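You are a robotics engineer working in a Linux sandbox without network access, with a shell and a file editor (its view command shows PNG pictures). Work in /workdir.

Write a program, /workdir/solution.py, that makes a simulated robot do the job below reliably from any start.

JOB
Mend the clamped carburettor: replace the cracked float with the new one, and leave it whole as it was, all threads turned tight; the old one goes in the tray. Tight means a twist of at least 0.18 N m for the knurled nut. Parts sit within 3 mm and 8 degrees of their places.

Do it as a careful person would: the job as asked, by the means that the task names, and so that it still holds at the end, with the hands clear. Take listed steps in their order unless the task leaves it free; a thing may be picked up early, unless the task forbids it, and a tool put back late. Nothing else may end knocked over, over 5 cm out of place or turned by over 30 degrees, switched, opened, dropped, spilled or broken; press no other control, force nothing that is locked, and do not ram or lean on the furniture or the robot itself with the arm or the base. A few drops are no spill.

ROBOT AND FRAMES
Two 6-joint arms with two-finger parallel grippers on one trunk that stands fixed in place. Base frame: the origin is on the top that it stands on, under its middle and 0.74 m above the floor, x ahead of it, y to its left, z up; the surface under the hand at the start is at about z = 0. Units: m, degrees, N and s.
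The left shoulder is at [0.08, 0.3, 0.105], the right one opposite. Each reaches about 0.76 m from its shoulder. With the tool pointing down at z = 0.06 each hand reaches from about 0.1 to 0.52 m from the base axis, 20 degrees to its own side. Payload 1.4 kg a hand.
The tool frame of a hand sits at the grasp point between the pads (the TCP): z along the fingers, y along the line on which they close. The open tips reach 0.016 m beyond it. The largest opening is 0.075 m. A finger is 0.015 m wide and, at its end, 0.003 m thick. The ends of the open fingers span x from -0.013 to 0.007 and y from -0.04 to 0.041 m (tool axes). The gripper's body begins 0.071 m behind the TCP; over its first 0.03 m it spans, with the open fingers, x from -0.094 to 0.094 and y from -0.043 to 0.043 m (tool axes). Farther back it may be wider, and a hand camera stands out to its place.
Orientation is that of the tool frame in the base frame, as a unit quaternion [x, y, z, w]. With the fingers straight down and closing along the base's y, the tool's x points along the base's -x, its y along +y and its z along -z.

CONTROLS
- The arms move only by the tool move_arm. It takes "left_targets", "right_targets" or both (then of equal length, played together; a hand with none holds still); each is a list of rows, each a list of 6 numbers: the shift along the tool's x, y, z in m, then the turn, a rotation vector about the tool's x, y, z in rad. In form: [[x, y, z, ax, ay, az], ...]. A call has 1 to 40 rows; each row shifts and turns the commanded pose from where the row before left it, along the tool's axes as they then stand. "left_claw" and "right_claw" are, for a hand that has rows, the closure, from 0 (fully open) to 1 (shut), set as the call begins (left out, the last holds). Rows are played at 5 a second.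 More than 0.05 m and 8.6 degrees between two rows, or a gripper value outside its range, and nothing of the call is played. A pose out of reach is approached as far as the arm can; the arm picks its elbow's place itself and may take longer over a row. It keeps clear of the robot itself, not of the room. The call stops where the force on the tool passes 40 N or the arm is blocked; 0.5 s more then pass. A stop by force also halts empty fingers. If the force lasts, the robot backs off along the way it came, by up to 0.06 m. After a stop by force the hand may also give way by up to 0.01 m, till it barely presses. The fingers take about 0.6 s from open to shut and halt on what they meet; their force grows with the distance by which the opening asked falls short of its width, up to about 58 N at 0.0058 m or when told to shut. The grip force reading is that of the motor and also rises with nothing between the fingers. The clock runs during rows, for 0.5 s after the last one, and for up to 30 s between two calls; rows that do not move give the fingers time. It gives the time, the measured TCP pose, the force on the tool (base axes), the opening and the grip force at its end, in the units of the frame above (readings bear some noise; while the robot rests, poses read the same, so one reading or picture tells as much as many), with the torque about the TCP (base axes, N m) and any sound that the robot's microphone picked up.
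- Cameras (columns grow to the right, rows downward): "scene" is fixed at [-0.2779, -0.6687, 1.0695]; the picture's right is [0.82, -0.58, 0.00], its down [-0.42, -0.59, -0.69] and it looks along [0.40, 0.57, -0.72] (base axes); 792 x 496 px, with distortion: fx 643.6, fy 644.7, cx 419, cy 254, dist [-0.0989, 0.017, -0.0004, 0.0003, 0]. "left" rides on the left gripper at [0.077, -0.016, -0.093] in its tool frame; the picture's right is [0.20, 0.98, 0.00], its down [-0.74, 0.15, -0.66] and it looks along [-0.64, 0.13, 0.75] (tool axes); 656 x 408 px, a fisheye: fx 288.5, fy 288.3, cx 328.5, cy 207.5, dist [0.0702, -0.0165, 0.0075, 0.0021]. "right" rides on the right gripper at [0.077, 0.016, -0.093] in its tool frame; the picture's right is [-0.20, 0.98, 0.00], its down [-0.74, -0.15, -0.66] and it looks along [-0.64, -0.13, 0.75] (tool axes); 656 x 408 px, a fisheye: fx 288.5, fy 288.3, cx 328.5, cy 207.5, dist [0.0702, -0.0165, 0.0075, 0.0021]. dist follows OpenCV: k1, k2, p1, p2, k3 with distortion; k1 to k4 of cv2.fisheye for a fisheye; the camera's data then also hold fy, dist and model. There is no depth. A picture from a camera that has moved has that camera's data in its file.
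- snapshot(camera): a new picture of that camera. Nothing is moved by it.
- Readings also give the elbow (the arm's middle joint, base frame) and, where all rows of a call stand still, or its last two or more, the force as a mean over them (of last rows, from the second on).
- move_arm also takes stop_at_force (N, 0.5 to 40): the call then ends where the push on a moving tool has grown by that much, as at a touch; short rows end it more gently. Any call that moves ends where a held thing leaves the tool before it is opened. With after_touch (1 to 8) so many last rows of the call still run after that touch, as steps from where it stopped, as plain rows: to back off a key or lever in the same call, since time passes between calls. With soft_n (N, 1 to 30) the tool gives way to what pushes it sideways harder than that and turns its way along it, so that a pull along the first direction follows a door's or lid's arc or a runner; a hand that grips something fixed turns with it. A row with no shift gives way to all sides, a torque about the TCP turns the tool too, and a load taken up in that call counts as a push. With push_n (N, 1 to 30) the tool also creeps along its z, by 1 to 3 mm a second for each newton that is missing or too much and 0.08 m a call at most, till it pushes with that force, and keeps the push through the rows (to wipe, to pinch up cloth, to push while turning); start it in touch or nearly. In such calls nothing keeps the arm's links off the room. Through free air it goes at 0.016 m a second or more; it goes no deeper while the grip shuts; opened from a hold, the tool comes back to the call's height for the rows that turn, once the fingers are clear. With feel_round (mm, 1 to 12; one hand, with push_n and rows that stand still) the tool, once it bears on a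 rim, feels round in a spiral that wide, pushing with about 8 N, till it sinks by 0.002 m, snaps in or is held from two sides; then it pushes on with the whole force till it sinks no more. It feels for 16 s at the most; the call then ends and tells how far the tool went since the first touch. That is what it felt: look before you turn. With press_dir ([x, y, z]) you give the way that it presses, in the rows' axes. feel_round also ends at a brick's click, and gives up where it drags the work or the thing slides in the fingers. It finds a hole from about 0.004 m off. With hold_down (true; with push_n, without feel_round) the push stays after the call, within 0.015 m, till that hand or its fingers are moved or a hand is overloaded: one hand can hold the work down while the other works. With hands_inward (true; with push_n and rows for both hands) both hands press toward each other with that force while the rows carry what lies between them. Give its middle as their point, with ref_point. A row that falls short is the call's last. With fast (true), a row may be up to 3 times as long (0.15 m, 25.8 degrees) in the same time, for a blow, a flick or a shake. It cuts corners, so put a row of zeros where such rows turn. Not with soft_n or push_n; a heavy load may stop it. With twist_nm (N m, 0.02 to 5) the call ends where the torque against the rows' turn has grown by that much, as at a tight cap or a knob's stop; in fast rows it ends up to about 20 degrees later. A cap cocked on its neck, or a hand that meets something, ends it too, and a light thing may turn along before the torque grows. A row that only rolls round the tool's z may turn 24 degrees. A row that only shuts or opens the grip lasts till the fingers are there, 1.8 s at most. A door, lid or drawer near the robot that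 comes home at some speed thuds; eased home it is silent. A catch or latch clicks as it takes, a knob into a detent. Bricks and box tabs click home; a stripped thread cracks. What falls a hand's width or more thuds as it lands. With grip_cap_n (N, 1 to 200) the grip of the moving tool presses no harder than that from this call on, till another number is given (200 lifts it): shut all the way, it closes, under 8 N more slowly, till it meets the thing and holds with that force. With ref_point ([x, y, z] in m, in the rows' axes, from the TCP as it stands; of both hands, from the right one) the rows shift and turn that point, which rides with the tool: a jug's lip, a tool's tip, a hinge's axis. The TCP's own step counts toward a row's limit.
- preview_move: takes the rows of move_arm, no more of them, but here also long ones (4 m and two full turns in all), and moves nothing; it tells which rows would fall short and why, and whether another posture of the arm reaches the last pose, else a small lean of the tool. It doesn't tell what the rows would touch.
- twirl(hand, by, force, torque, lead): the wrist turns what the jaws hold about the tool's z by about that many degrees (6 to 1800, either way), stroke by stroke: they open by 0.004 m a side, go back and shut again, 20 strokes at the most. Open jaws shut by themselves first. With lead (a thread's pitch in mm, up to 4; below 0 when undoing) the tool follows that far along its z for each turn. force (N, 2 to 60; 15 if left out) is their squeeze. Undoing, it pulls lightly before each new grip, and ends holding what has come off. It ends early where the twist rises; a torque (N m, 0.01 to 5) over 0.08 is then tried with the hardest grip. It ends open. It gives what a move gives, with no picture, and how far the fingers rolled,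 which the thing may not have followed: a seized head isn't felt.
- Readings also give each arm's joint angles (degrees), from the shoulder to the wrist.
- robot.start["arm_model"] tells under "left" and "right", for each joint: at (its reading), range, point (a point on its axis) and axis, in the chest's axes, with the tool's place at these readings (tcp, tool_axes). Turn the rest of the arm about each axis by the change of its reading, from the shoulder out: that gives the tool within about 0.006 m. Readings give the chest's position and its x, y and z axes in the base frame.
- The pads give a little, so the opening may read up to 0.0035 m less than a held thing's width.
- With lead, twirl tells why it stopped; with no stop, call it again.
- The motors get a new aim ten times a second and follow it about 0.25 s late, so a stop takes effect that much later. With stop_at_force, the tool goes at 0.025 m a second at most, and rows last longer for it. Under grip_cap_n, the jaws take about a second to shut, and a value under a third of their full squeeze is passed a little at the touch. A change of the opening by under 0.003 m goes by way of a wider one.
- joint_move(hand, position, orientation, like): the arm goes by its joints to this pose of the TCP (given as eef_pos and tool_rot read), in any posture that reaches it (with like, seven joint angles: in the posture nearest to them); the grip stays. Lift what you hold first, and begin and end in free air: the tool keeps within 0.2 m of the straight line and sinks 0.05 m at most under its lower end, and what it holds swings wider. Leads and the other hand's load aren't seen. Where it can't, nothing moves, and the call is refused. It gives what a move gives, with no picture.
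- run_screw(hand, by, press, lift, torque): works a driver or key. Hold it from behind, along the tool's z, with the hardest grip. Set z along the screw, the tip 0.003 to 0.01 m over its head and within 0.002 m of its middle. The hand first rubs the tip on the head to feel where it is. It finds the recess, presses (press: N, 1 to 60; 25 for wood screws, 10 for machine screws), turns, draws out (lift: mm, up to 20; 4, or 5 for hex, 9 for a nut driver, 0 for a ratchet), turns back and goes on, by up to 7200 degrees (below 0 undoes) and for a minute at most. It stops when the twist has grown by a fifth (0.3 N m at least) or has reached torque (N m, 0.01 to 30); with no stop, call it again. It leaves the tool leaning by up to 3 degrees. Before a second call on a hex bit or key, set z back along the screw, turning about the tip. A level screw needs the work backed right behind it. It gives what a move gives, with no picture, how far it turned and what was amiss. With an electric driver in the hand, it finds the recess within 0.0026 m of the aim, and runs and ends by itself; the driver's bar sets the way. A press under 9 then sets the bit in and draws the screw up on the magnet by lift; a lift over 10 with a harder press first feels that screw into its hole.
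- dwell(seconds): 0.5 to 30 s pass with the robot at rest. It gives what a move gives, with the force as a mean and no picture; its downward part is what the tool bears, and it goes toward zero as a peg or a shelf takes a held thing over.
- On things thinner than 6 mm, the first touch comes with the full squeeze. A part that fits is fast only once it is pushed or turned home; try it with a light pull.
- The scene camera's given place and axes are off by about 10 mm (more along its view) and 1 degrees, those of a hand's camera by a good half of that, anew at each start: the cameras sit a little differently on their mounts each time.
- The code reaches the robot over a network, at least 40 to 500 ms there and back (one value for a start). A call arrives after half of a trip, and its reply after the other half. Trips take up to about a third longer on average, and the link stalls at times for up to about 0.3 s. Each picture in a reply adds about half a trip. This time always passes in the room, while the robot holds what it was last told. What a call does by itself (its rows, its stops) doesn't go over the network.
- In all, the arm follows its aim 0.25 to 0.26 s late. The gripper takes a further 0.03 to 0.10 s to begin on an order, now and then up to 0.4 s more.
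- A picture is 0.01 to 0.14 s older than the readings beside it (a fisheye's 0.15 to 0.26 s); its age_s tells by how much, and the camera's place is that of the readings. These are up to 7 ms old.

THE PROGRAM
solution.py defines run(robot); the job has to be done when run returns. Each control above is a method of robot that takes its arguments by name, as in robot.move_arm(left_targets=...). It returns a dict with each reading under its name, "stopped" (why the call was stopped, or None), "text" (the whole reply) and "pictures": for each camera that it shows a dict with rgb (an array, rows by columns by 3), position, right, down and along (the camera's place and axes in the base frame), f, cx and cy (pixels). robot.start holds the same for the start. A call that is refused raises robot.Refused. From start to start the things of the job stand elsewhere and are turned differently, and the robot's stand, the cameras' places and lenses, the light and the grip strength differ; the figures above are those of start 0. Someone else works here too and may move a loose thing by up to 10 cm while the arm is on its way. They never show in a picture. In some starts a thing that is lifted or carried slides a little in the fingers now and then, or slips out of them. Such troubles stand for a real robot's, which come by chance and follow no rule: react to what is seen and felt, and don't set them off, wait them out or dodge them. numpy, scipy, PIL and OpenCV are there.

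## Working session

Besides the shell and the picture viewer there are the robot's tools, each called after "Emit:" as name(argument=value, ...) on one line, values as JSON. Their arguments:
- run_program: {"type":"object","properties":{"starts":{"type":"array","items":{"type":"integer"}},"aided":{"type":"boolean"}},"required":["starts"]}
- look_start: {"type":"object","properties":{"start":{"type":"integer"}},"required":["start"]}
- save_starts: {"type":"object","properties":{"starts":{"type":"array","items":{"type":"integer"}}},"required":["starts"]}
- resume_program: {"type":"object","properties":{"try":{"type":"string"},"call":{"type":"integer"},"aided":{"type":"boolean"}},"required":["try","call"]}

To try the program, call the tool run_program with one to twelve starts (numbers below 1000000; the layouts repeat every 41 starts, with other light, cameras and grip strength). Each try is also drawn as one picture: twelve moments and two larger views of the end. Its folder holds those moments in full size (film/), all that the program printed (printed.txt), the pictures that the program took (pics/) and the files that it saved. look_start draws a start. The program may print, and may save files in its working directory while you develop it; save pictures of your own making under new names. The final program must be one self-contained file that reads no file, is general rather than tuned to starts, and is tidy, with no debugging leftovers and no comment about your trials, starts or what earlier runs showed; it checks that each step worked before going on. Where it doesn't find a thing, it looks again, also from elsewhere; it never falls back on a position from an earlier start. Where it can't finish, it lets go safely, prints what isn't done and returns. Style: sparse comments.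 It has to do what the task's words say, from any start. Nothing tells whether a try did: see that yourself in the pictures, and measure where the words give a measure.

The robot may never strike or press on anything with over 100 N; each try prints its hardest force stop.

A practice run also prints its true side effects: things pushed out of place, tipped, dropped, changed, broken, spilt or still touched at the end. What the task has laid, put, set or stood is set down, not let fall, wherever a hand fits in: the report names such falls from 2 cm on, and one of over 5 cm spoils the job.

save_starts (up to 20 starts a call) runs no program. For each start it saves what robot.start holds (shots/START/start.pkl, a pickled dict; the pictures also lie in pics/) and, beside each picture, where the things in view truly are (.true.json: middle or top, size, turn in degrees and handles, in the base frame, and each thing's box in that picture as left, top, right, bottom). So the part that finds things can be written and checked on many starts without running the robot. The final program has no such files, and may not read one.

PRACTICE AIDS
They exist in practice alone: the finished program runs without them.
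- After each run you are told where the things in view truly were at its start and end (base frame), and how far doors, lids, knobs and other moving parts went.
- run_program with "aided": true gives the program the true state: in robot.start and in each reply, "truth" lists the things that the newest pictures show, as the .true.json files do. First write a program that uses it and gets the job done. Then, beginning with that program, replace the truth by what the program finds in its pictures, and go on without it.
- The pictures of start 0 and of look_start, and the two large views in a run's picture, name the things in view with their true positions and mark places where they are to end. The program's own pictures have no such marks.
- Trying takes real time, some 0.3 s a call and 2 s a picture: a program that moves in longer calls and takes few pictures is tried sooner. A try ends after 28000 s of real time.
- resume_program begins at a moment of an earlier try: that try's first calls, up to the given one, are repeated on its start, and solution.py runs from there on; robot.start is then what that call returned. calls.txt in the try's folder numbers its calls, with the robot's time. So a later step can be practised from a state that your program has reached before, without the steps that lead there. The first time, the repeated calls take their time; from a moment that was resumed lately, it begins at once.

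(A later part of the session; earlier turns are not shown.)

View /tmp/m.png

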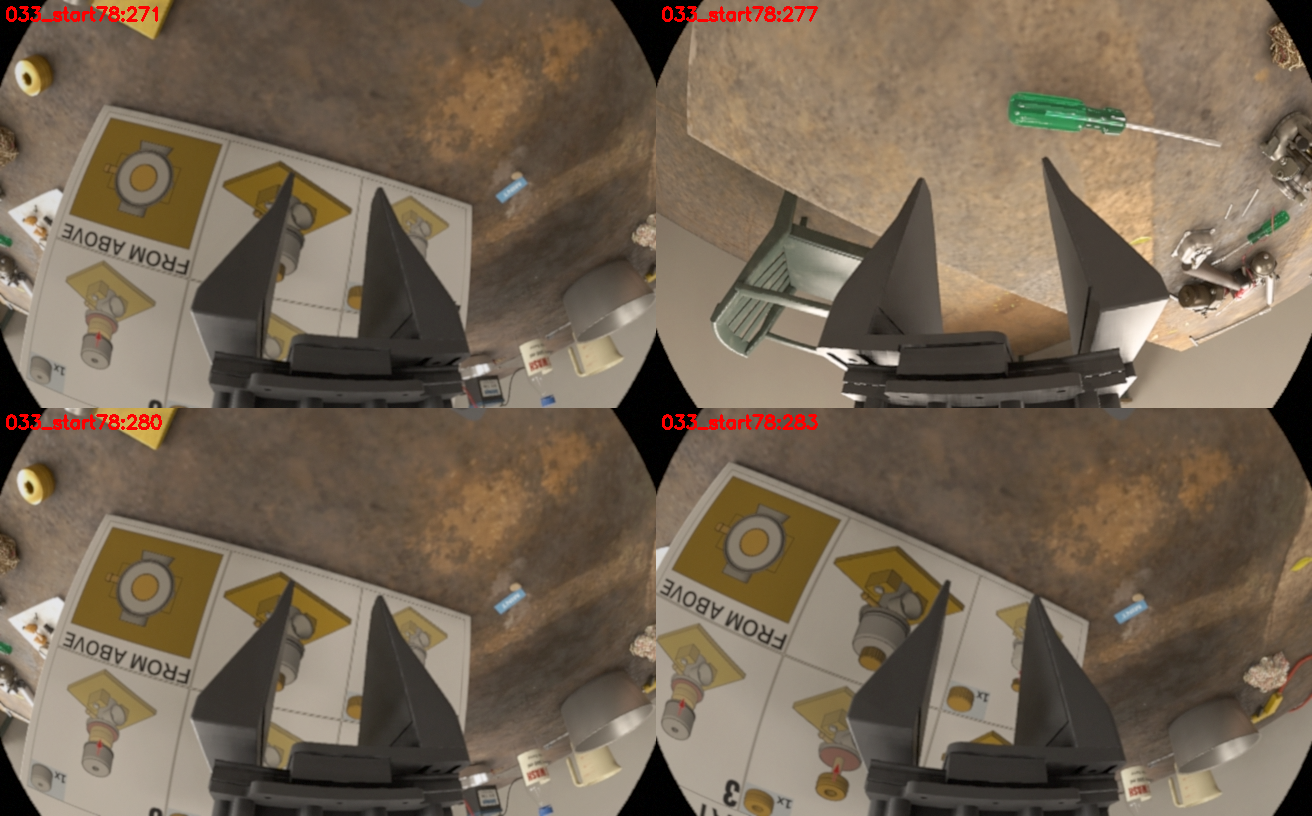

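```bash
cd /workdir; wc -l src/*.py; cat dev/build.sh dev/final.sh; cat src/a_geometry.py src/b_view.py
```

```text
  144 src/a_geometry.py
  193 src/b_view.py
   39 src/c_models.py
  255 src/d_search.py
  228 src/e_arm.py
  426 src/f_bench.py
  273 src/g_job.py
  237 src/h_job.py
 1795 total
#!/bin/bash
# build.sh 'args of harness.run' : development solution.py
cd /workdir; cat src/[a-z]_*.py > dev/built.py
printf 'import sys\nsys.path.insert(0, "/workdir/dev")\nimport harness\n%s\ndef run(robot):\n    harness.run(robot%s)\n' "$2" "$1" > solution.py
python -c "import ast;ast.parse(open('dev/built.py').read())"
#!/bin/bash
# clean self-contained solution.py
cd /workdir; cat src/[a-z]_*.py | grep -v -E '^\s*dbg(_view|_follow|_held)?\(' > solution.py
python -c "import ast;ast.parse(open('solution.py').read())"; grep -n dbg solution.py; python -m pyflakes solution.py 2>&1 | head -20; wc solution.py
"""Replace the float of the clamped carburettor.

Each hand camera is calibrated against its own fingers, and the arm's joint offsets against
the carburettor. Parts are located by fitting their outlines to the pictures.
"""
from contextlib import suppress
from itertools import product

import cv2
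import numpy as np
from scipy.optimize import least_squares
from scipy.spatial.transform import Rotation

MM = 0.001
DEG = np.pi / 180
UP = np.array([0.0, 0.0, 1.0])


class Setback(Exception):
    """A step went wrong, and may be tried again."""


class Blocked(Setback):
    """An arm did not get where it was sent."""


class GiveUp(Exception):
    """The job cannot be carried on."""


# ---------------------------------------------------------------- geometry

def pose(R=None, p=(0, 0, 0)):
    T = np.eye(4)
    if R is not None:
        T[:3, :3] = R
    T[:3, 3] = p
    return T


def inv(T):
    return pose(T[:3, :3].T, -T[:3, :3].T @ T[:3, 3])


def rot(v):
    return cv2.Rodrigues(np.array(v, float))[0]


def rotvec(R):
    return Rotation.from_matrix(R).as_rotvec()


def apply(T, P):
    return np.asarray(P) @ T[:3, :3].T + T[:3, 3]


def nudge(T, x):
    return T @ pose(rot(x[3:]), x[:3])


def difference(A, B):
    D = inv(A) @ B
    return np.r_[D[:3, 3], rotvec(D[:3, :3])]


def swivel(A, B):
    return np.linalg.norm(difference(A, B)[3:])


def shifted(T, d):
    return pose(T[:3, :3], T[:3, 3] + d)


def farther(T, factor):
    return pose(T[:3, :3], T[:3, 3] * factor)


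def rolled(T, turn):
    return T @ pose(rot(UP * turn))


def upright(xy, z=0.0, yaw=0.0):
    return pose(rot(UP * yaw), [xy[0], xy[1], z])


def down(xy, z, yaw, tilt=0.0):
    """Tool pose with the fingers down and the camera looking along yaw; a tilt swings the fingers that way."""
    return upright(xy, z, yaw) @ pose(rot([0, np.pi - tilt, 0]))


def backed(T, distance):
    return T @ pose(None, -UP * distance)


def pointing(yaw, lean=np.pi / 2):
    return np.array([np.cos(yaw) * np.sin(lean), np.sin(yaw) * np.sin(lean), np.cos(lean)])


def leaning(axis, yaw):
    """How far an axis leans from upright towards a heading."""
    return np.arctan2(axis @ pointing(yaw), axis[2])


def heading(T):
    return np.arctan2(-T[0, 1], T[1, 1])


def angle(a, b):
    return float(np.arccos(np.clip(np.dot(a, b), -1, 1)))


def wrap(a):
    return (a + np.pi) % (2 * np.pi) - np.pi


def unit(v):
    return v / (np.linalg.norm(v, axis=-1, keepdims=True) + 1e-12)


def dist(a, b):
    return float(np.hypot(a[0] - b[0], a[1] - b[1]))


def line(A, B, step, turn=7 * DEG):
    v, d = rotvec(A[:3, :3].T @ B[:3, :3]), B[:3, 3] - A[:3, 3]
    n = int(max(1, np.ceil(np.linalg.norm(d) / step), np.ceil(np.linalg.norm(v) / turn)))
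    return [pose(A[:3, :3] @ rot(v * k / n), A[:3, 3] + d * k / n) for k in range(1, n + 1)]


def join(poses, step):
    """Steps through some poses, without those that would stand still."""
    return [T for A, B in zip(poses, poses[1:]) if np.abs(A - B).max() > 1e-6 for T in line(A, B, step)]


def lathe(*profile):
    """Points of a solid of revolution, from (radius, height) pairs in mm."""
    a = np.linspace(0, 2 * np.pi, 72, endpoint=False)
    return np.vstack([np.c_[r * np.cos(a), r * np.sin(a), np.full(len(a), z)] for r, z in profile]) * MM


def box(length, width, bottom, top):
    return np.array([(x * length / 2, y * width / 2, z)
                     for x in (-1, 1) for y in (-1, 1) for z in (bottom, top)]) * MM


# ---------------------------------------------------------------- pictures

def sample(image, uv):
    uv = np.asarray(uv, np.float32)
    return cv2.remap(image, uv[..., 0], uv[..., 1], cv2.INTER_LINEAR, borderMode=cv2.BORDER_REPLICATE)


class View:
    """A picture with its lens, its place (T) and a few colour channels."""

    def __init__(self, picture):
        rgb = np.asarray(picture['rgb'])[..., :3].astype(np.float32)
        self.size = np.array(rgb.shape[1::-1])
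        self.f = np.array([picture['f'], picture.get('fy', picture['f'])])
        self.centre = np.array([picture['cx'], picture['cy']])
        self.k = np.array(picture.get('dist', np.zeros(5)), float)
        self.fisheye = picture.get('model') == 'fisheye'
        axes = np.array([picture['right'], picture['down'], picture['along']]).T
        self.T = pose(Rotation.from_matrix(axes).as_matrix(), picture['position'])
        self.rgb = rgb
        r, g, b = np.moveaxis(rgb, 2, 0)
        total = r + g + b + 30
        self.channels = {'colour': rgb * 0.6, 'yellow': (r + g) / 2 - b, 'red': r - g, 'light': total / 3,
                         'gold': 300 * (g - b) / total, 'scarlet': 300 * (r + b - 2 * g) / total,
                         'pale': 60 * np.log(b + 25), 'dark': -60 * np.log(np.maximum(1.3 * r - 0.3 * b, 0) + 25)}
        self.hidden = np.zeros(rgb.shape[:2], np.uint8)

    def project(self, P):
        P, k = np.asarray(P, float), self.k
        if self.fisheye:
            r = np.hypot(P[..., 0], P[..., 1]) + 1e-12
            t = np.minimum(np.arctan2(r, P[..., 2]), 1.6)
            u = t * t
            xy = P[..., :2] * (t * (1 + u * (k[0] + u * (k[1] + u * (k[2] + u * k[3])))) / r)[..., None]
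        else:
            depth = np.maximum(P[..., 2], 1e-3)
            x, y = P[..., 0] / depth, P[..., 1] / depth
            u = np.minimum(x * x + y * y, 2.0)
            g = 1 + u * (k[0] + u * (k[1] + u * k[4]))
            xy = np.stack([x * g + 2 * k[2] * x * y + k[3] * (u + 2 * x * x),
                           y * g + k[2] * (u + 2 * y * y) + 2 * k[3] * x * y], -1)
        return np.clip(xy * self.f + self.centre, -4000, 4000)

    def pixels(self, T, P):
        return self.project(apply(T, P))

    def rays(self, uv):
        uv = np.asarray(uv, float).reshape(-1, 1, 2)
        K = np.array([[self.f[0], 0, self.centre[0]], [0, self.f[1], self.centre[1]], [0, 0, 1]])
        undistort = cv2.fisheye.undistortPoints if self.fisheye else cv2.undistortPoints
        xy = undistort(uv, K, self.k).reshape(-1, 2)
        return unit(np.c_[xy, np.ones(len(xy))])

    def shows(self, uv, mask=None):
        mask = self.hidden if mask is None else mask
        ij = np.round(uv).astype(int)
        inside = ((ij > 3) & (ij < self.size - 4)).all(-1)
        if self.fisheye:
            inside &= np.linalg.norm((uv - self.centre) / self.f, axis=-1) < 1.15
        ij = np.clip(ij, 0, self.size - 1)
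        return inside & (mask[ij[..., 1], ij[..., 0]] == 0)

    def points(self, mask):
        uv = np.argwhere(mask)[:, ::-1]
        return uv[self.shows(uv)]

    def level(self, channel, uv, percent=50):
        return np.percentile(self.channels[channel][uv[:, 1], uv[:, 0]], percent)

    def corners(self, T, solid):
        C = apply(T, solid)
        flat = C[:, :2] / np.maximum(C[:, 2:], 5 * MM)
        return solid[cv2.convexHull((flat * 1000).astype(np.float32), returnPoints=False)[:, 0]]

    def trace(self, T, corners, step=2.5, closed=True):
        """Evenly spaced points along a polyline, with their normals in the picture."""
        if closed:
            corners = np.vstack([corners, corners[:1]])
        s = np.r_[0, np.cumsum(np.linalg.norm(np.diff(self.pixels(T, corners), axis=0), axis=1))]
        u = np.arange(min(step, s[-1]) / 2, s[-1] + 1e-9, step)
        before, P, after = (np.stack([np.interp(u + o, s, c) for c in corners.T], 1) for o in (-1, 0, 1))
        t = unit(self.pixels(T, after) - self.pixels(T, before))
        return P, np.c_[t[:, 1], -t[:, 0]]

    def outline(self, T, solid, step=2.5):
        return self.trace(T, self.corners(T, solid), step)

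    def cover(self, mask, T, solid, grow=2):
        polygon = [np.round(self.pixels(T, self.outline(T, solid, 4)[0])).astype(np.int32)]
        cv2.fillPoly(mask, polygon, 1)
        if grow:
            cv2.polylines(mask, polygon, True, 1, 2 * grow)
        return mask

    def edges(self, channel, uv, normal, reach):
        """Offset and strength of the best edge along each normal; one-valued channels must fall outward."""
        d = np.arange(-reach - 2, reach + 2.01, 0.5)
        across = normal[:, ::-1] * [1, -1]
        along = uv[:, None] + normal[:, None] * d[:, None]
        profile = sum(sample(self.channels[channel], along + across[:, None] * o) for o in (-1, 0, 1)) / 3
        g, d = profile[:, :-3] - profile[:, 3:], (d[:-3] + d[3:]) / 2
        g = np.linalg.norm(g, axis=2) if g.ndim == 3 else np.maximum(g, 0)
        peak = (g[:, 1:-1] >= g[:, :-2]) & (g[:, 1:-1] > g[:, 2:])
        score = np.sqrt(g[:, 1:-1]) * peak * np.exp(-0.5 * (d[1:-1] / (0.9 * reach)) ** 2)
        rows, i = np.arange(len(uv)), score.argmax(1) + 1
        left, mid, right = g[rows, i - 1], g[rows, i], g[rows, i + 1]
        offset = d[i] + 0.25 * (left - right) / np.minimum(left - 2 * mid + right, -1e-6)
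        found = score.max(1) > 0
        return np.where(found, offset, 0), np.where(found, mid, 0)

    def contrast(self, channel, inside, outside):
        key = channel + ' blurred'
        if key not in self.channels:
            self.channels[key] = cv2.GaussianBlur(self.channels[channel], (0, 0), 1.0)
        g = sample(self.channels[key], inside) - sample(self.channels[key], outside)
        return np.linalg.norm(g, axis=2) if g.ndim == 3 else g

    def agreement(self, uv, normal):
        """How well the picture's edges, of whatever contrast, run across these normals; from -1 to 1."""
        if 'slant' not in self.channels:
            smooth = cv2.GaussianBlur(self.rgb, (0, 0), 0.8)
            g = cv2.Sobel(smooth, -1, 1, 0) + 1j * cv2.Sobel(smooth, -1, 0, 1)
            slant = (g * g).sum(2) / ((np.abs(g) ** 2).sum(2) + 40 ** 2)
            self.channels['slant'] = cv2.GaussianBlur(np.dstack([slant.real, slant.imag]).astype(np.float32), (0, 0), 1.2)
        x, y = normal.T
        return (sample(self.channels['slant'], uv) * np.c_[x * x - y * y, 2 * x * y]).sum(-1)

    def roughness(self, uv):
        return self.contrast('colour', uv - 2 * np.eye(2)[:, None], uv + 2 * np.eye(2)[:, None]).max(0)


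class Fit:
    """Pose (T, in the camera's frame) at which a model's edges lie on those of a picture."""

    def __init__(self, view, model, guess, spread, search=0, reaches=(6, 4, 3, 2, 2)):
        self.view, self.model, self.T = view, model, guess
        self.support, self.shares, self.count, self.contrast = 0.0, [], 0, 0.0
        prior = 1 / np.asarray(spread) ** 2
        if search:
            self.slide(search)
        for reach in reaches:
            edges = self.visible()
            if sum(len(e[0]) for e in edges) < 12:
                return
            self.refine(edges, guess, prior, reach)

    def visible(self):
        edges = []
        for P, normal, channel, mask in self.model(self.view, self.T):
            keep = self.view.shows(self.view.pixels(self.T, P), mask)
            edges.append((P[keep], normal[keep], channel))
        return edges

    def slide(self, radius):
        steps = np.arange(-radius, radius + 0.1, 1.5)
        shifts = np.stack(np.meshgrid(steps, steps), -1).reshape(-1, 1, 2)
        edges = [(self.view.pixels(self.T, P), n, c) for P, n, c in self.visible() if len(P)]
        if not edges:
            return
        score = sum(np.clip(self.view.contrast(c, uv + shifts - 1.5 * n, uv + shifts + 1.5 * n), 0, 20).sum(1)
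                    for uv, n, c in edges)
        score *= 1 - 0.15 * (shifts[:, 0] ** 2).sum(1) / radius ** 2
        uv = np.vstack([e[0] for e in edges])
        self.contrast = score.max() / max(len(uv), 25)
        before, after = self.view.rays([uv.mean(0), uv.mean(0) + shifts[score.argmax(), 0]])
        self.T = pose(rot(np.cross(before, after))) @ self.T

    def refine(self, edges, guess, prior, reach):
        view = self.view
        found = [view.edges(c, view.pixels(self.T, P), n, reach) for P, n, c in edges if len(P)]
        offset, strength = (np.concatenate(a) for a in zip(*found))
        P, normal = np.vstack([e[0] for e in edges]), np.vstack([e[1] for e in edges])
        target = view.pixels(self.T, P) + normal * offset[:, None]

        def miss(T):
            return ((view.pixels(T, P) - target) * normal).sum(1)

        for _ in range(3):
            r = miss(self.T)
            J = np.array([miss(nudge(self.T, e * 1e-5)) - r for e in np.eye(6)]) / 1e-5
            weight = np.clip(strength / 12, 0, 1) / (1 + (r / (0.25 * reach)) ** 2)
            pull = J * weight @ r + prior * difference(guess, self.T)
            self.T = nudge(self.T, -np.linalg.solve(J * weight @ J.T + np.diag(prior), pull))
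        hit = (np.abs(miss(self.T)) < 0.8) & (strength > 4)
        groups = np.split(hit, np.cumsum([len(e[0]) for e in edges])[:-1])
        self.shares = [g.mean() if len(g) else 0.0 for g in groups]
        self.support, self.count = hit.mean(), len(hit)


def best(fits):
    return max(fits, key=lambda fit: fit.support)
```

```bash
cd /workdir; cat src/c_models.py src/d_search.py
```

```text
# ---------------------------------------------------------------- shapes

# A finger's silhouette in mm: along the tool's x, outward from the pad, along the tool's z.
FINGER_BACK = np.array([(6.8, 1.8, 14), (6.7, 2.7, 10), (6.9, 4.3, 0), (7, 5.3, -6), (7.2, 6.2, -12),
                        (7.6, 10.8, -24), (8, 16.3, -38), (7.1, 22.8, -52)]) * MM
FINGER_PAD = np.array([(-49.5, 0.6, -42), (-41.8, 0.8, -29), (-31.7, 0.3, -17), (-23.6, -0.1, -7),
                       (-17.5, -0.4, 1), (-11.3, -0.4, 8), (-7.3, -0.3, 13)]) * MM
FINGER_TIP = np.array([(5.8, 0.4, 16), (5.8, 2, 16)]) * MM
FINGER_ROOT = np.array([(8, 26, -70), (8, 0, -70), (-75, 0, -70), (-75, 20, -70)]) * MM
RAIL = np.array([(0.8, -25, -69.4), (0.8, -7, -69.4)]) * MM
TIP = 0.016
TIP_CORNERS = np.array([(-7, 0, 15), (7, 0, 16)]) * MM
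OPEN = 0.075


def finger(points, side, width):
    return points * [1, side, 1] + [0, side * width / 2, 0]


def gripper_model(width, far):
    """Edges of both fingers; far is the side (+1 or -1 along y) of the one farther from the camera."""
    def model(view, T):
        lines = [(finger(FINGER_BACK, s, width), s, 3) for s in (-1, 1)]
        lines += [(finger(FINGER_TIP, s, width), s, 0.6) for s in (-1, 1)]
        lines += [(finger(FINGER_PAD, s, width), s, 3) for s in (-1, 1) if s == far or width > 0.06]
        if width > 0.07:
            lines.append((finger(RAIL, far, 0), far, 5))
        return [(*view.trace(T, P[::s], step, closed=False), 'dark', None) for P, s, step in lines]
    return model


def cover_fingers(view, T, width):
    solid = np.vstack([FINGER_BACK, FINGER_BACK * [1, 0, 1], FINGER_PAD, FINGER_TIP, FINGER_ROOT])
    for side in (-1, 1):
        for piece in (solid[:, 2] > -0.013, solid[:, 2] < -0.005):
            view.cover(view.hidden, T, finger(solid[piece], side, width))
    view.cover(view.hidden, T, box(16, 130, -100, -63))



# ---------------------------------------------------------------- searching

def frame(length, width, height, margin):
    """Pairs of points just inside and just outside a level rectangle (mm)."""
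    t = np.linspace(-0.8, 0.8, 6)
    sides = [(np.c_[t, np.full(6, s)], (0, s)) for s in (-1, 1)] + [(np.c_[np.full(6, s), t], (s, 0)) for s in (-1, 1)]
    return [np.vstack([np.c_[p * [length / 2, width / 2] + np.multiply(n, way * margin), np.full(6, height)]
                       for p, n in sides]) * MM for way in (-1, 1)]


def ring(radius, near, far, margin):
    """Such pairs round a drum that is seen from +x, with the heights of its near and far outline."""
    a = np.linspace(0, 2 * np.pi, 14, endpoint=False)
    z = far + (near - far) * np.clip(0.5 + 2 * np.cos(a), 0, 1)
    return [np.c_[r * np.cos(a), r * np.sin(a), z] * MM for r in (radius - margin, radius + margin)]


def grid(centre, half, step):
    x, y = (c + np.arange(-h, h + 1e-9, step) for c, h in zip(centre, np.broadcast_to(half, 2)))
    return np.stack(np.meshgrid(x, y), -1).reshape(-1, 2)


def likeness(view, pattern, xy, yaw, floor):
    """How well a pattern of contrasts shows at each of many places on a floor, from -1 to 1."""
    if yaw is None:
        yaw = np.arctan2(*(view.T[:2, 3] - xy).T[::-1])
    turn = np.exp(1j * np.broadcast_to(yaw, len(xy)))[:, None]
    score = 0
    for channel, full, weight, pair in pattern:
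        pixels = []
        for P in pair:
            flat = (P[:, 0] + 1j * P[:, 1]) * turn + (xy[:, :1] + 1j * xy[:, 1:])
            z = np.broadcast_to(P[:, 2] + floor, flat.shape)
            pixels.append(view.pixels(inv(view.T), np.dstack([flat.real, flat.imag, z])))
        seen = view.shows(pixels[0]) & view.shows(pixels[1])
        score += weight * (np.clip(view.contrast(channel, *pixels) / full, -1, 1) * seen).mean(1)
    return score


def sweep(view, pattern, places, yaws=(None,), count=3, floor=0.0):
    """The best few (score, pose) of a pattern among the places."""
    chunks = np.array_split(places, 1 + len(places) // 4000)
    score = np.array([np.concatenate([likeness(view, pattern, xy, yaw, floor) for xy in chunks]) for yaw in yaws])
    top, which, found = score.max(0), score.argmax(0), []
    for _ in range(count):
        i = top.argmax()
        found.append((top[i], upright(places[i], floor, yaws[which[i]] or 0)))
        top[np.linalg.norm(places - places[i], axis=1) < 0.025] = -1
    return found


def distinct(found, least, apart):
    """Of some (score, place), those with more than some score that have no better one close by."""
    kept = []
    for score, place in sorted(found, key=lambda f: -f[0]):
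        if score > least and all(dist(place, other) > apart for _, other in kept):
            kept.append((score, place))
    return kept


def likeliest(found, least):
    """The places of the best two among some (score, pose)."""
    return [xy for _, xy in distinct([(score, T[:2, 3]) for score, T in found], least, 0.05)[:2]]


def on_leaflet(pair, x, y):
    return [apply(pose(rot([60 * DEG, 0, 0]), UP * 8 * MM), P + [x * MM, y * MM, 0]) for P in pair]


LEAFLET = np.array([(x, y, z) for x in (-210, 210) for y, z in ((-3, 0), (145, 265), (190, 0))]) * MM
LEAFLET_PATTERN = [('pale', 25, 0.5, on_leaflet(frame(420, 290, 0, 9), 0, 145)),
                   ('gold', 60, 0.25, on_leaflet(frame(122, 98, 0, 8), 135, 59)),
                   ('pale', 60, 0.25, on_leaflet(frame(122, 98, 0, 8), 135, 59)[::-1])]
PLATE_PATTERN = [('gold', 30, 1, frame(120, 100, 5, 9))]
TRAY_PATTERN = [('scarlet', 40, 1, frame(110, 90, 12, 12))]
BENCH = (0.24, 0.0), (0.22, 0.46)
TRAY = np.vstack([box(110, 80, 0, 24), box(100, 90, 0, 24), box(107, 87, 0, 24)])
TRAY_FLOOR = 0.004
GASKET = 0.066
STUD_TOP = 0.106
BODY = np.vstack([lathe((29, 58), (29, 68)), box(44, 80, 20, 52)])


def tray_model(view, T):
    return [(*view.outline(T, TRAY), 'red', None)]


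# Ways in which the top of a fallen part may point.
SIDEWAYS = [pointing(yaw) for yaw in np.arange(0, 360, 30) * DEG]
ANY_WAY = [UP, -UP] + [pointing(yaw, lean * DEG) for lean in (16, 34, 90, 146, 164) for yaw in np.arange(0, 360, 45) * DEG]
LOOSE = [8 * MM] * 3 + [8 * DEG] * 2 + [1e-4]


class Part:
    """A round loose part; its frame stands at the middle of its underside."""

    def __init__(self, name, profile, holes, rims, pattern, finish, seat, play, bar=0.53):
        self.name, self.pattern, self.finish, self.bar = name, pattern, finish, bar
        self.solid = lathe(*profile)
        self.radius, self.height = self.solid[:, [0, 2]].max(0)
        self.opening = min(2 * self.radius + 0.028, OPEN)
        self.holes = [lathe(hole) for hole in holes]
        self.rims = [(lathe((r, z)), least, most) for r, z, least, most in rims]
        self.blind = len(holes) == 1
        self.reversible = not self.blind and holes[0][0] == holes[1][0]
        self.seat, self.play = seat * MM, play * MM
        self.place, self.lift = None, 0.0
        self.fallen, self.duds, self.leniency = False, [], 0.0

    def lose(self, near):
        self.place, self.fallen = np.array(near[:2]), True

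    def centre(self, T):
        return apply(T, UP * self.height / 2)

    def posed(self, centre, axis):
        R = rot(UP * np.arctan2(axis[1], axis[0])) @ rot([0, angle(axis, UP), 0])
        return pose(R, centre - axis * self.height / 2)

    def silhouette(self, view, T):
        return [(*view.outline(T, self.solid, 2), 'colour', None)]

    def model(self, view, T):
        facing = unit(inv(T)[:3, 3] - UP * self.height / 2)[2]
        holes = [hole for hole in self.holes if facing * np.sign(hole[0, 2] - self.height / 2) > 0.3]
        return self.silhouette(view, T) + [(*view.outline(T, hole, 1.5), 'colour', None) for hole in holes]

    def features(self, view, T):
        """The model with the rims of the part's ends, which stand out more from the bench than its sides do."""
        facing = unit(inv(T)[:3, 3] - UP * self.height / 2)[2]
        return self.model(view, T) + [(*view.outline(T, rim, 1.5), 'colour', None)
                                      for rim, least, most in self.rims if least <= facing <= most]

    def merit(self, fit):
        """How well a fit's edges show, less what speaks against it in the colour, grain and shine of what it outlines."""
        view, (*tints, grain, shine) = fit.view, self.finish
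        area = view.cover(np.zeros_like(view.hidden), fit.T, self.solid, 0)
        inner, near, far = (morph(area, np.ones((n, n), np.uint8))
                            for morph, n in ((cv2.erode, 5), (cv2.dilate, 5), (cv2.dilate, 13)))
        inside, around = view.points(inner), view.points(far > near)
        edges = [(view.pixels(fit.T, P)[None], normal) for P, normal, _ in fit.visible() if len(P)]
        if min(len(inside), len(around)) < 20 or fit.count < 25 or not edges:
            return 0.0
        agreement = [view.agreement(*edge).mean() for edge in edges]
        shown = 0.35 * (fit.support + np.mean(agreement)) + 0.15 * (fit.shares[0] + agreement[0])
        tint = np.abs(np.subtract([view.level(channel, inside) for channel in ('gold', 'scarlet')], tints))
        dull, bright = view.level('light', inside, (10, 90)) + 5
        faults = [*(tint - [7, 20]) / 60, (np.percentile(view.roughness(inside), 40) - grain) / 30,
                  0.7 * (shine - np.log(bright / dull)), (view.level('gold', around, 75) - 35) / 150 * (tints[0] > 35),
                  0.25 * (1 - fit.count / sum(len(edge[0]) for edge in fit.model(view, fit.T)))]
        dbg('merit', shown, np.array(faults))
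        return shown - np.maximum(faults, 0).sum()

    def candidates(self, view, places):
        """Likely (score, centre) of the part standing at some places."""
        return [(score, self.centre(T)) for score, T in sweep(view, self.pattern, places, count=4) if score > 0.4]

    def strays(self, view, places, stride):
        """Likely (score, centre) of the fallen part, from how its edges and colour show round some places."""
        tints = cv2.blur(np.dstack([view.channels['gold'], view.channels['scarlet']]), (5, 5))
        window = np.pad(grid((0, 0), stride / 2, stride / 16), ((0, 0), (0, 1)))[:, None]
        world, found = inv(view.T), []
        for xy in places:
            for axis in [UP, -UP] + SIDEWAYS:
                centre = np.r_[xy, self.height / 2 if axis[2] ** 2 > 0.5 else self.radius]
                T = world @ self.posed(centre, axis)
                P, normal = (np.vstack(a)[::2] for a in list(zip(*self.features(view, T)))[:2])
                middles = view.pixels(world, centre + window)
                spokes = view.pixels(T, P) - view.pixels(world, centre)
                seen = view.shows(middles + spokes)
                score = (view.agreement(middles + spokes, normal) * seen).sum(1) / np.maximum(seen.sum(1), 0.8 * len(P))
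                tint = np.abs(np.median(sample(tints, middles + spokes[::4] * 0.67), 1) - self.finish[:2])
                score -= np.maximum(tint - [10, 20], 0).sum(1) / 100
                found.append((score.max(), centre + window[score.argmax(), 0]))
        return distinct(found, 0.25, 0.025)[:4]

    def fit(self, view, centre, axis, *options):
        standing, lying = [0.02, 0.02, 0.006, 0.7 * DEG, 0.7 * DEG], [0.006, 0.02, 0.02, 10 * DEG, 1.5 * DEG]
        spread = (standing if abs(axis[2]) > 0.5 else lying) + [1e-4]
        return Fit(view, self.features, inv(view.T) @ self.posed(centre, axis), spread, *options)

    def fits(self, view, centre):
        """Fits of the part round a likely centre: upright, or also upside down and on its side once it has fallen."""
        ray = centre - view.T[:3, 3]
        ray /= ray[2]
        standing, lying = (centre + ray * (z - centre[2]) for z in (self.height / 2, self.radius))
        starts = [(standing, UP)]
        if self.fallen:
            sides = sorted(SIDEWAYS, key=lambda axis: -self.fit(view, lying, axis, 9, ()).contrast)
            starts += [(standing, -UP)] + [(lying, axis) for axis in sides[:4]]
        for start, axis in starts:
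            yield best(self.fit(view, start + ray * z * MM, axis, 7 if self.fallen else 4) for z in (0, 6, -6, 12, -12))

    def loose_fits(self, view, centres):
        """Fits of the part leaning any way, round some likely centres."""
        rough = [Fit(view, self.features, inv(view.T) @ self.posed(centre, axis), LOOSE, 12, (4,))
                 for centre in centres for axis in ANY_WAY]
        for start in sorted(rough, key=lambda fit: -fit.support)[:8]:
            yield best(Fit(view, self.features, farther(start.T, factor), LOOSE, 3) for factor in (0.94, 1, 1.06))

    def top(self, view, T):
        """Which way the top of a fitted part points; only its dark hole tells the ends of a blind nut apart."""
        axis, centre = T[:3, 2], self.centre(T)
        facing = axis @ unit(view.T[:3, 3] - centre)
        if self.blind and abs(facing) > 0.3:
            face = inv(view.T) @ self.posed(centre, axis * np.sign(facing)) @ pose(None, UP * self.height)
            shifts = np.pad(grid((0, 0), 2 * MM, 0.5 * MM), ((0, 0), (0, 1)))[:, None]
            core, lip, rim = (np.log(1 + sample(view.channels['light'], view.pixels(face, lathe((r, 0)) + shifts)))
                              for r in (3.7, 5.4, 7.1))
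            step = np.median(lip - core - np.maximum(rim - lip, 0), axis=1).max()
            dbg('hole', step, abs(facing))
            return axis * np.sign(facing) * (-1 if step > (0.22 if abs(axis[2]) > 0.5 else 0.05) else 1)
        if self.blind or self.reversible:
            return axis * np.sign(axis[2] or 1)
        return axis


def make_parts():
    knob = (10.1, 0), (12.55, 2.5), (12.55, 14.5), (12.3, 14.9)
    bell = (25.9, 0), (25.9, 1), (25, 29), (23.5, 32.5), (20, 34)
    drum = (17.5, 0), (19.3, 0.7), (20, 2.5), (20.5, 11), (20, 19.5), (19.3, 21.3), (17.5, 22)
    bore = (7, 0.7), (7, 21.3)
    nut = Part('nut', knob, [(4.75, 0)], [(12.55, 1.8, -1, -0.3), (12.5, 14.9, 0.3, 1)],
               [('gold', 30, 1, ring(12.5, 1, 14, 3))], finish=(60, -35, 40, 0.5), seat=100, play=0.03)
    cup = Part('cup', bell, [(23.8, 0), (5.2, 34)], [(26.1, 0, -1, -0.3), (5.2, 32.5, -1, -0.8), (23.8, 32.5, 0.3, 1)],
               [('pale', 30, 0.6, ring(24, 30, 33, 5)), ('pale', 40, 0.4, ring(6, 34, 34, 4)[::-1])],
               finish=(6, -2, 20, 0.5), seat=66, play=0.1)
    old = Part('cracked float', drum, bore, [],
               [('dark', 12, 0.4, ring(20, 1, 20, 4)), ('light', 25, 0.6, ring(8, 22, 22, 5)[::-1])],
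               finish=(26, -6, 8, 0), seat=66, play=0.4, bar=0.43)
    new = Part('new float', drum, bore, [], [('gold', 30, 1, ring(20, 1, 20, 4))], finish=(61, -32, 35, 0.5), seat=66, play=0.4)
    return nut, cup, old, new


def carburettor_model(mounted):
    """Edges of the carburettor with these parts on it (float, cup, nut), from the top down."""
    stud = (4.7, 104.7), (3.4, 106)
    raised = [part.solid + UP * (part.seat + part.lift) for part in mounted]
    gasket = lathe((26.3, 66)), 'red'
    layers = [lambda: [(lathe((5.6, 66), (5.6, 94), *stud), 'yellow'), gasket],
              lambda: [(lathe((5.6, 88), (5.6, 94), *stud), 'colour'), (raised[0], None), gasket],
              lambda: [(lathe((4.7, 100), *stud), 'yellow'), (raised[1], 'colour')],
              lambda: [(raised[2], 'yellow'), (raised[1], 'colour')]][len(mounted)]()
    layers += [(BODY, None), (box(120, 100, 0, 8), 'yellow')]

    def model(view, T):
        mask, edges = view.hidden.copy(), []
        for solid, channel in layers:
            if channel:
                edges.append((*view.outline(T, solid, 2), channel, mask.copy()))
            view.cover(mask, T, solid)
        return edges
    return model
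```

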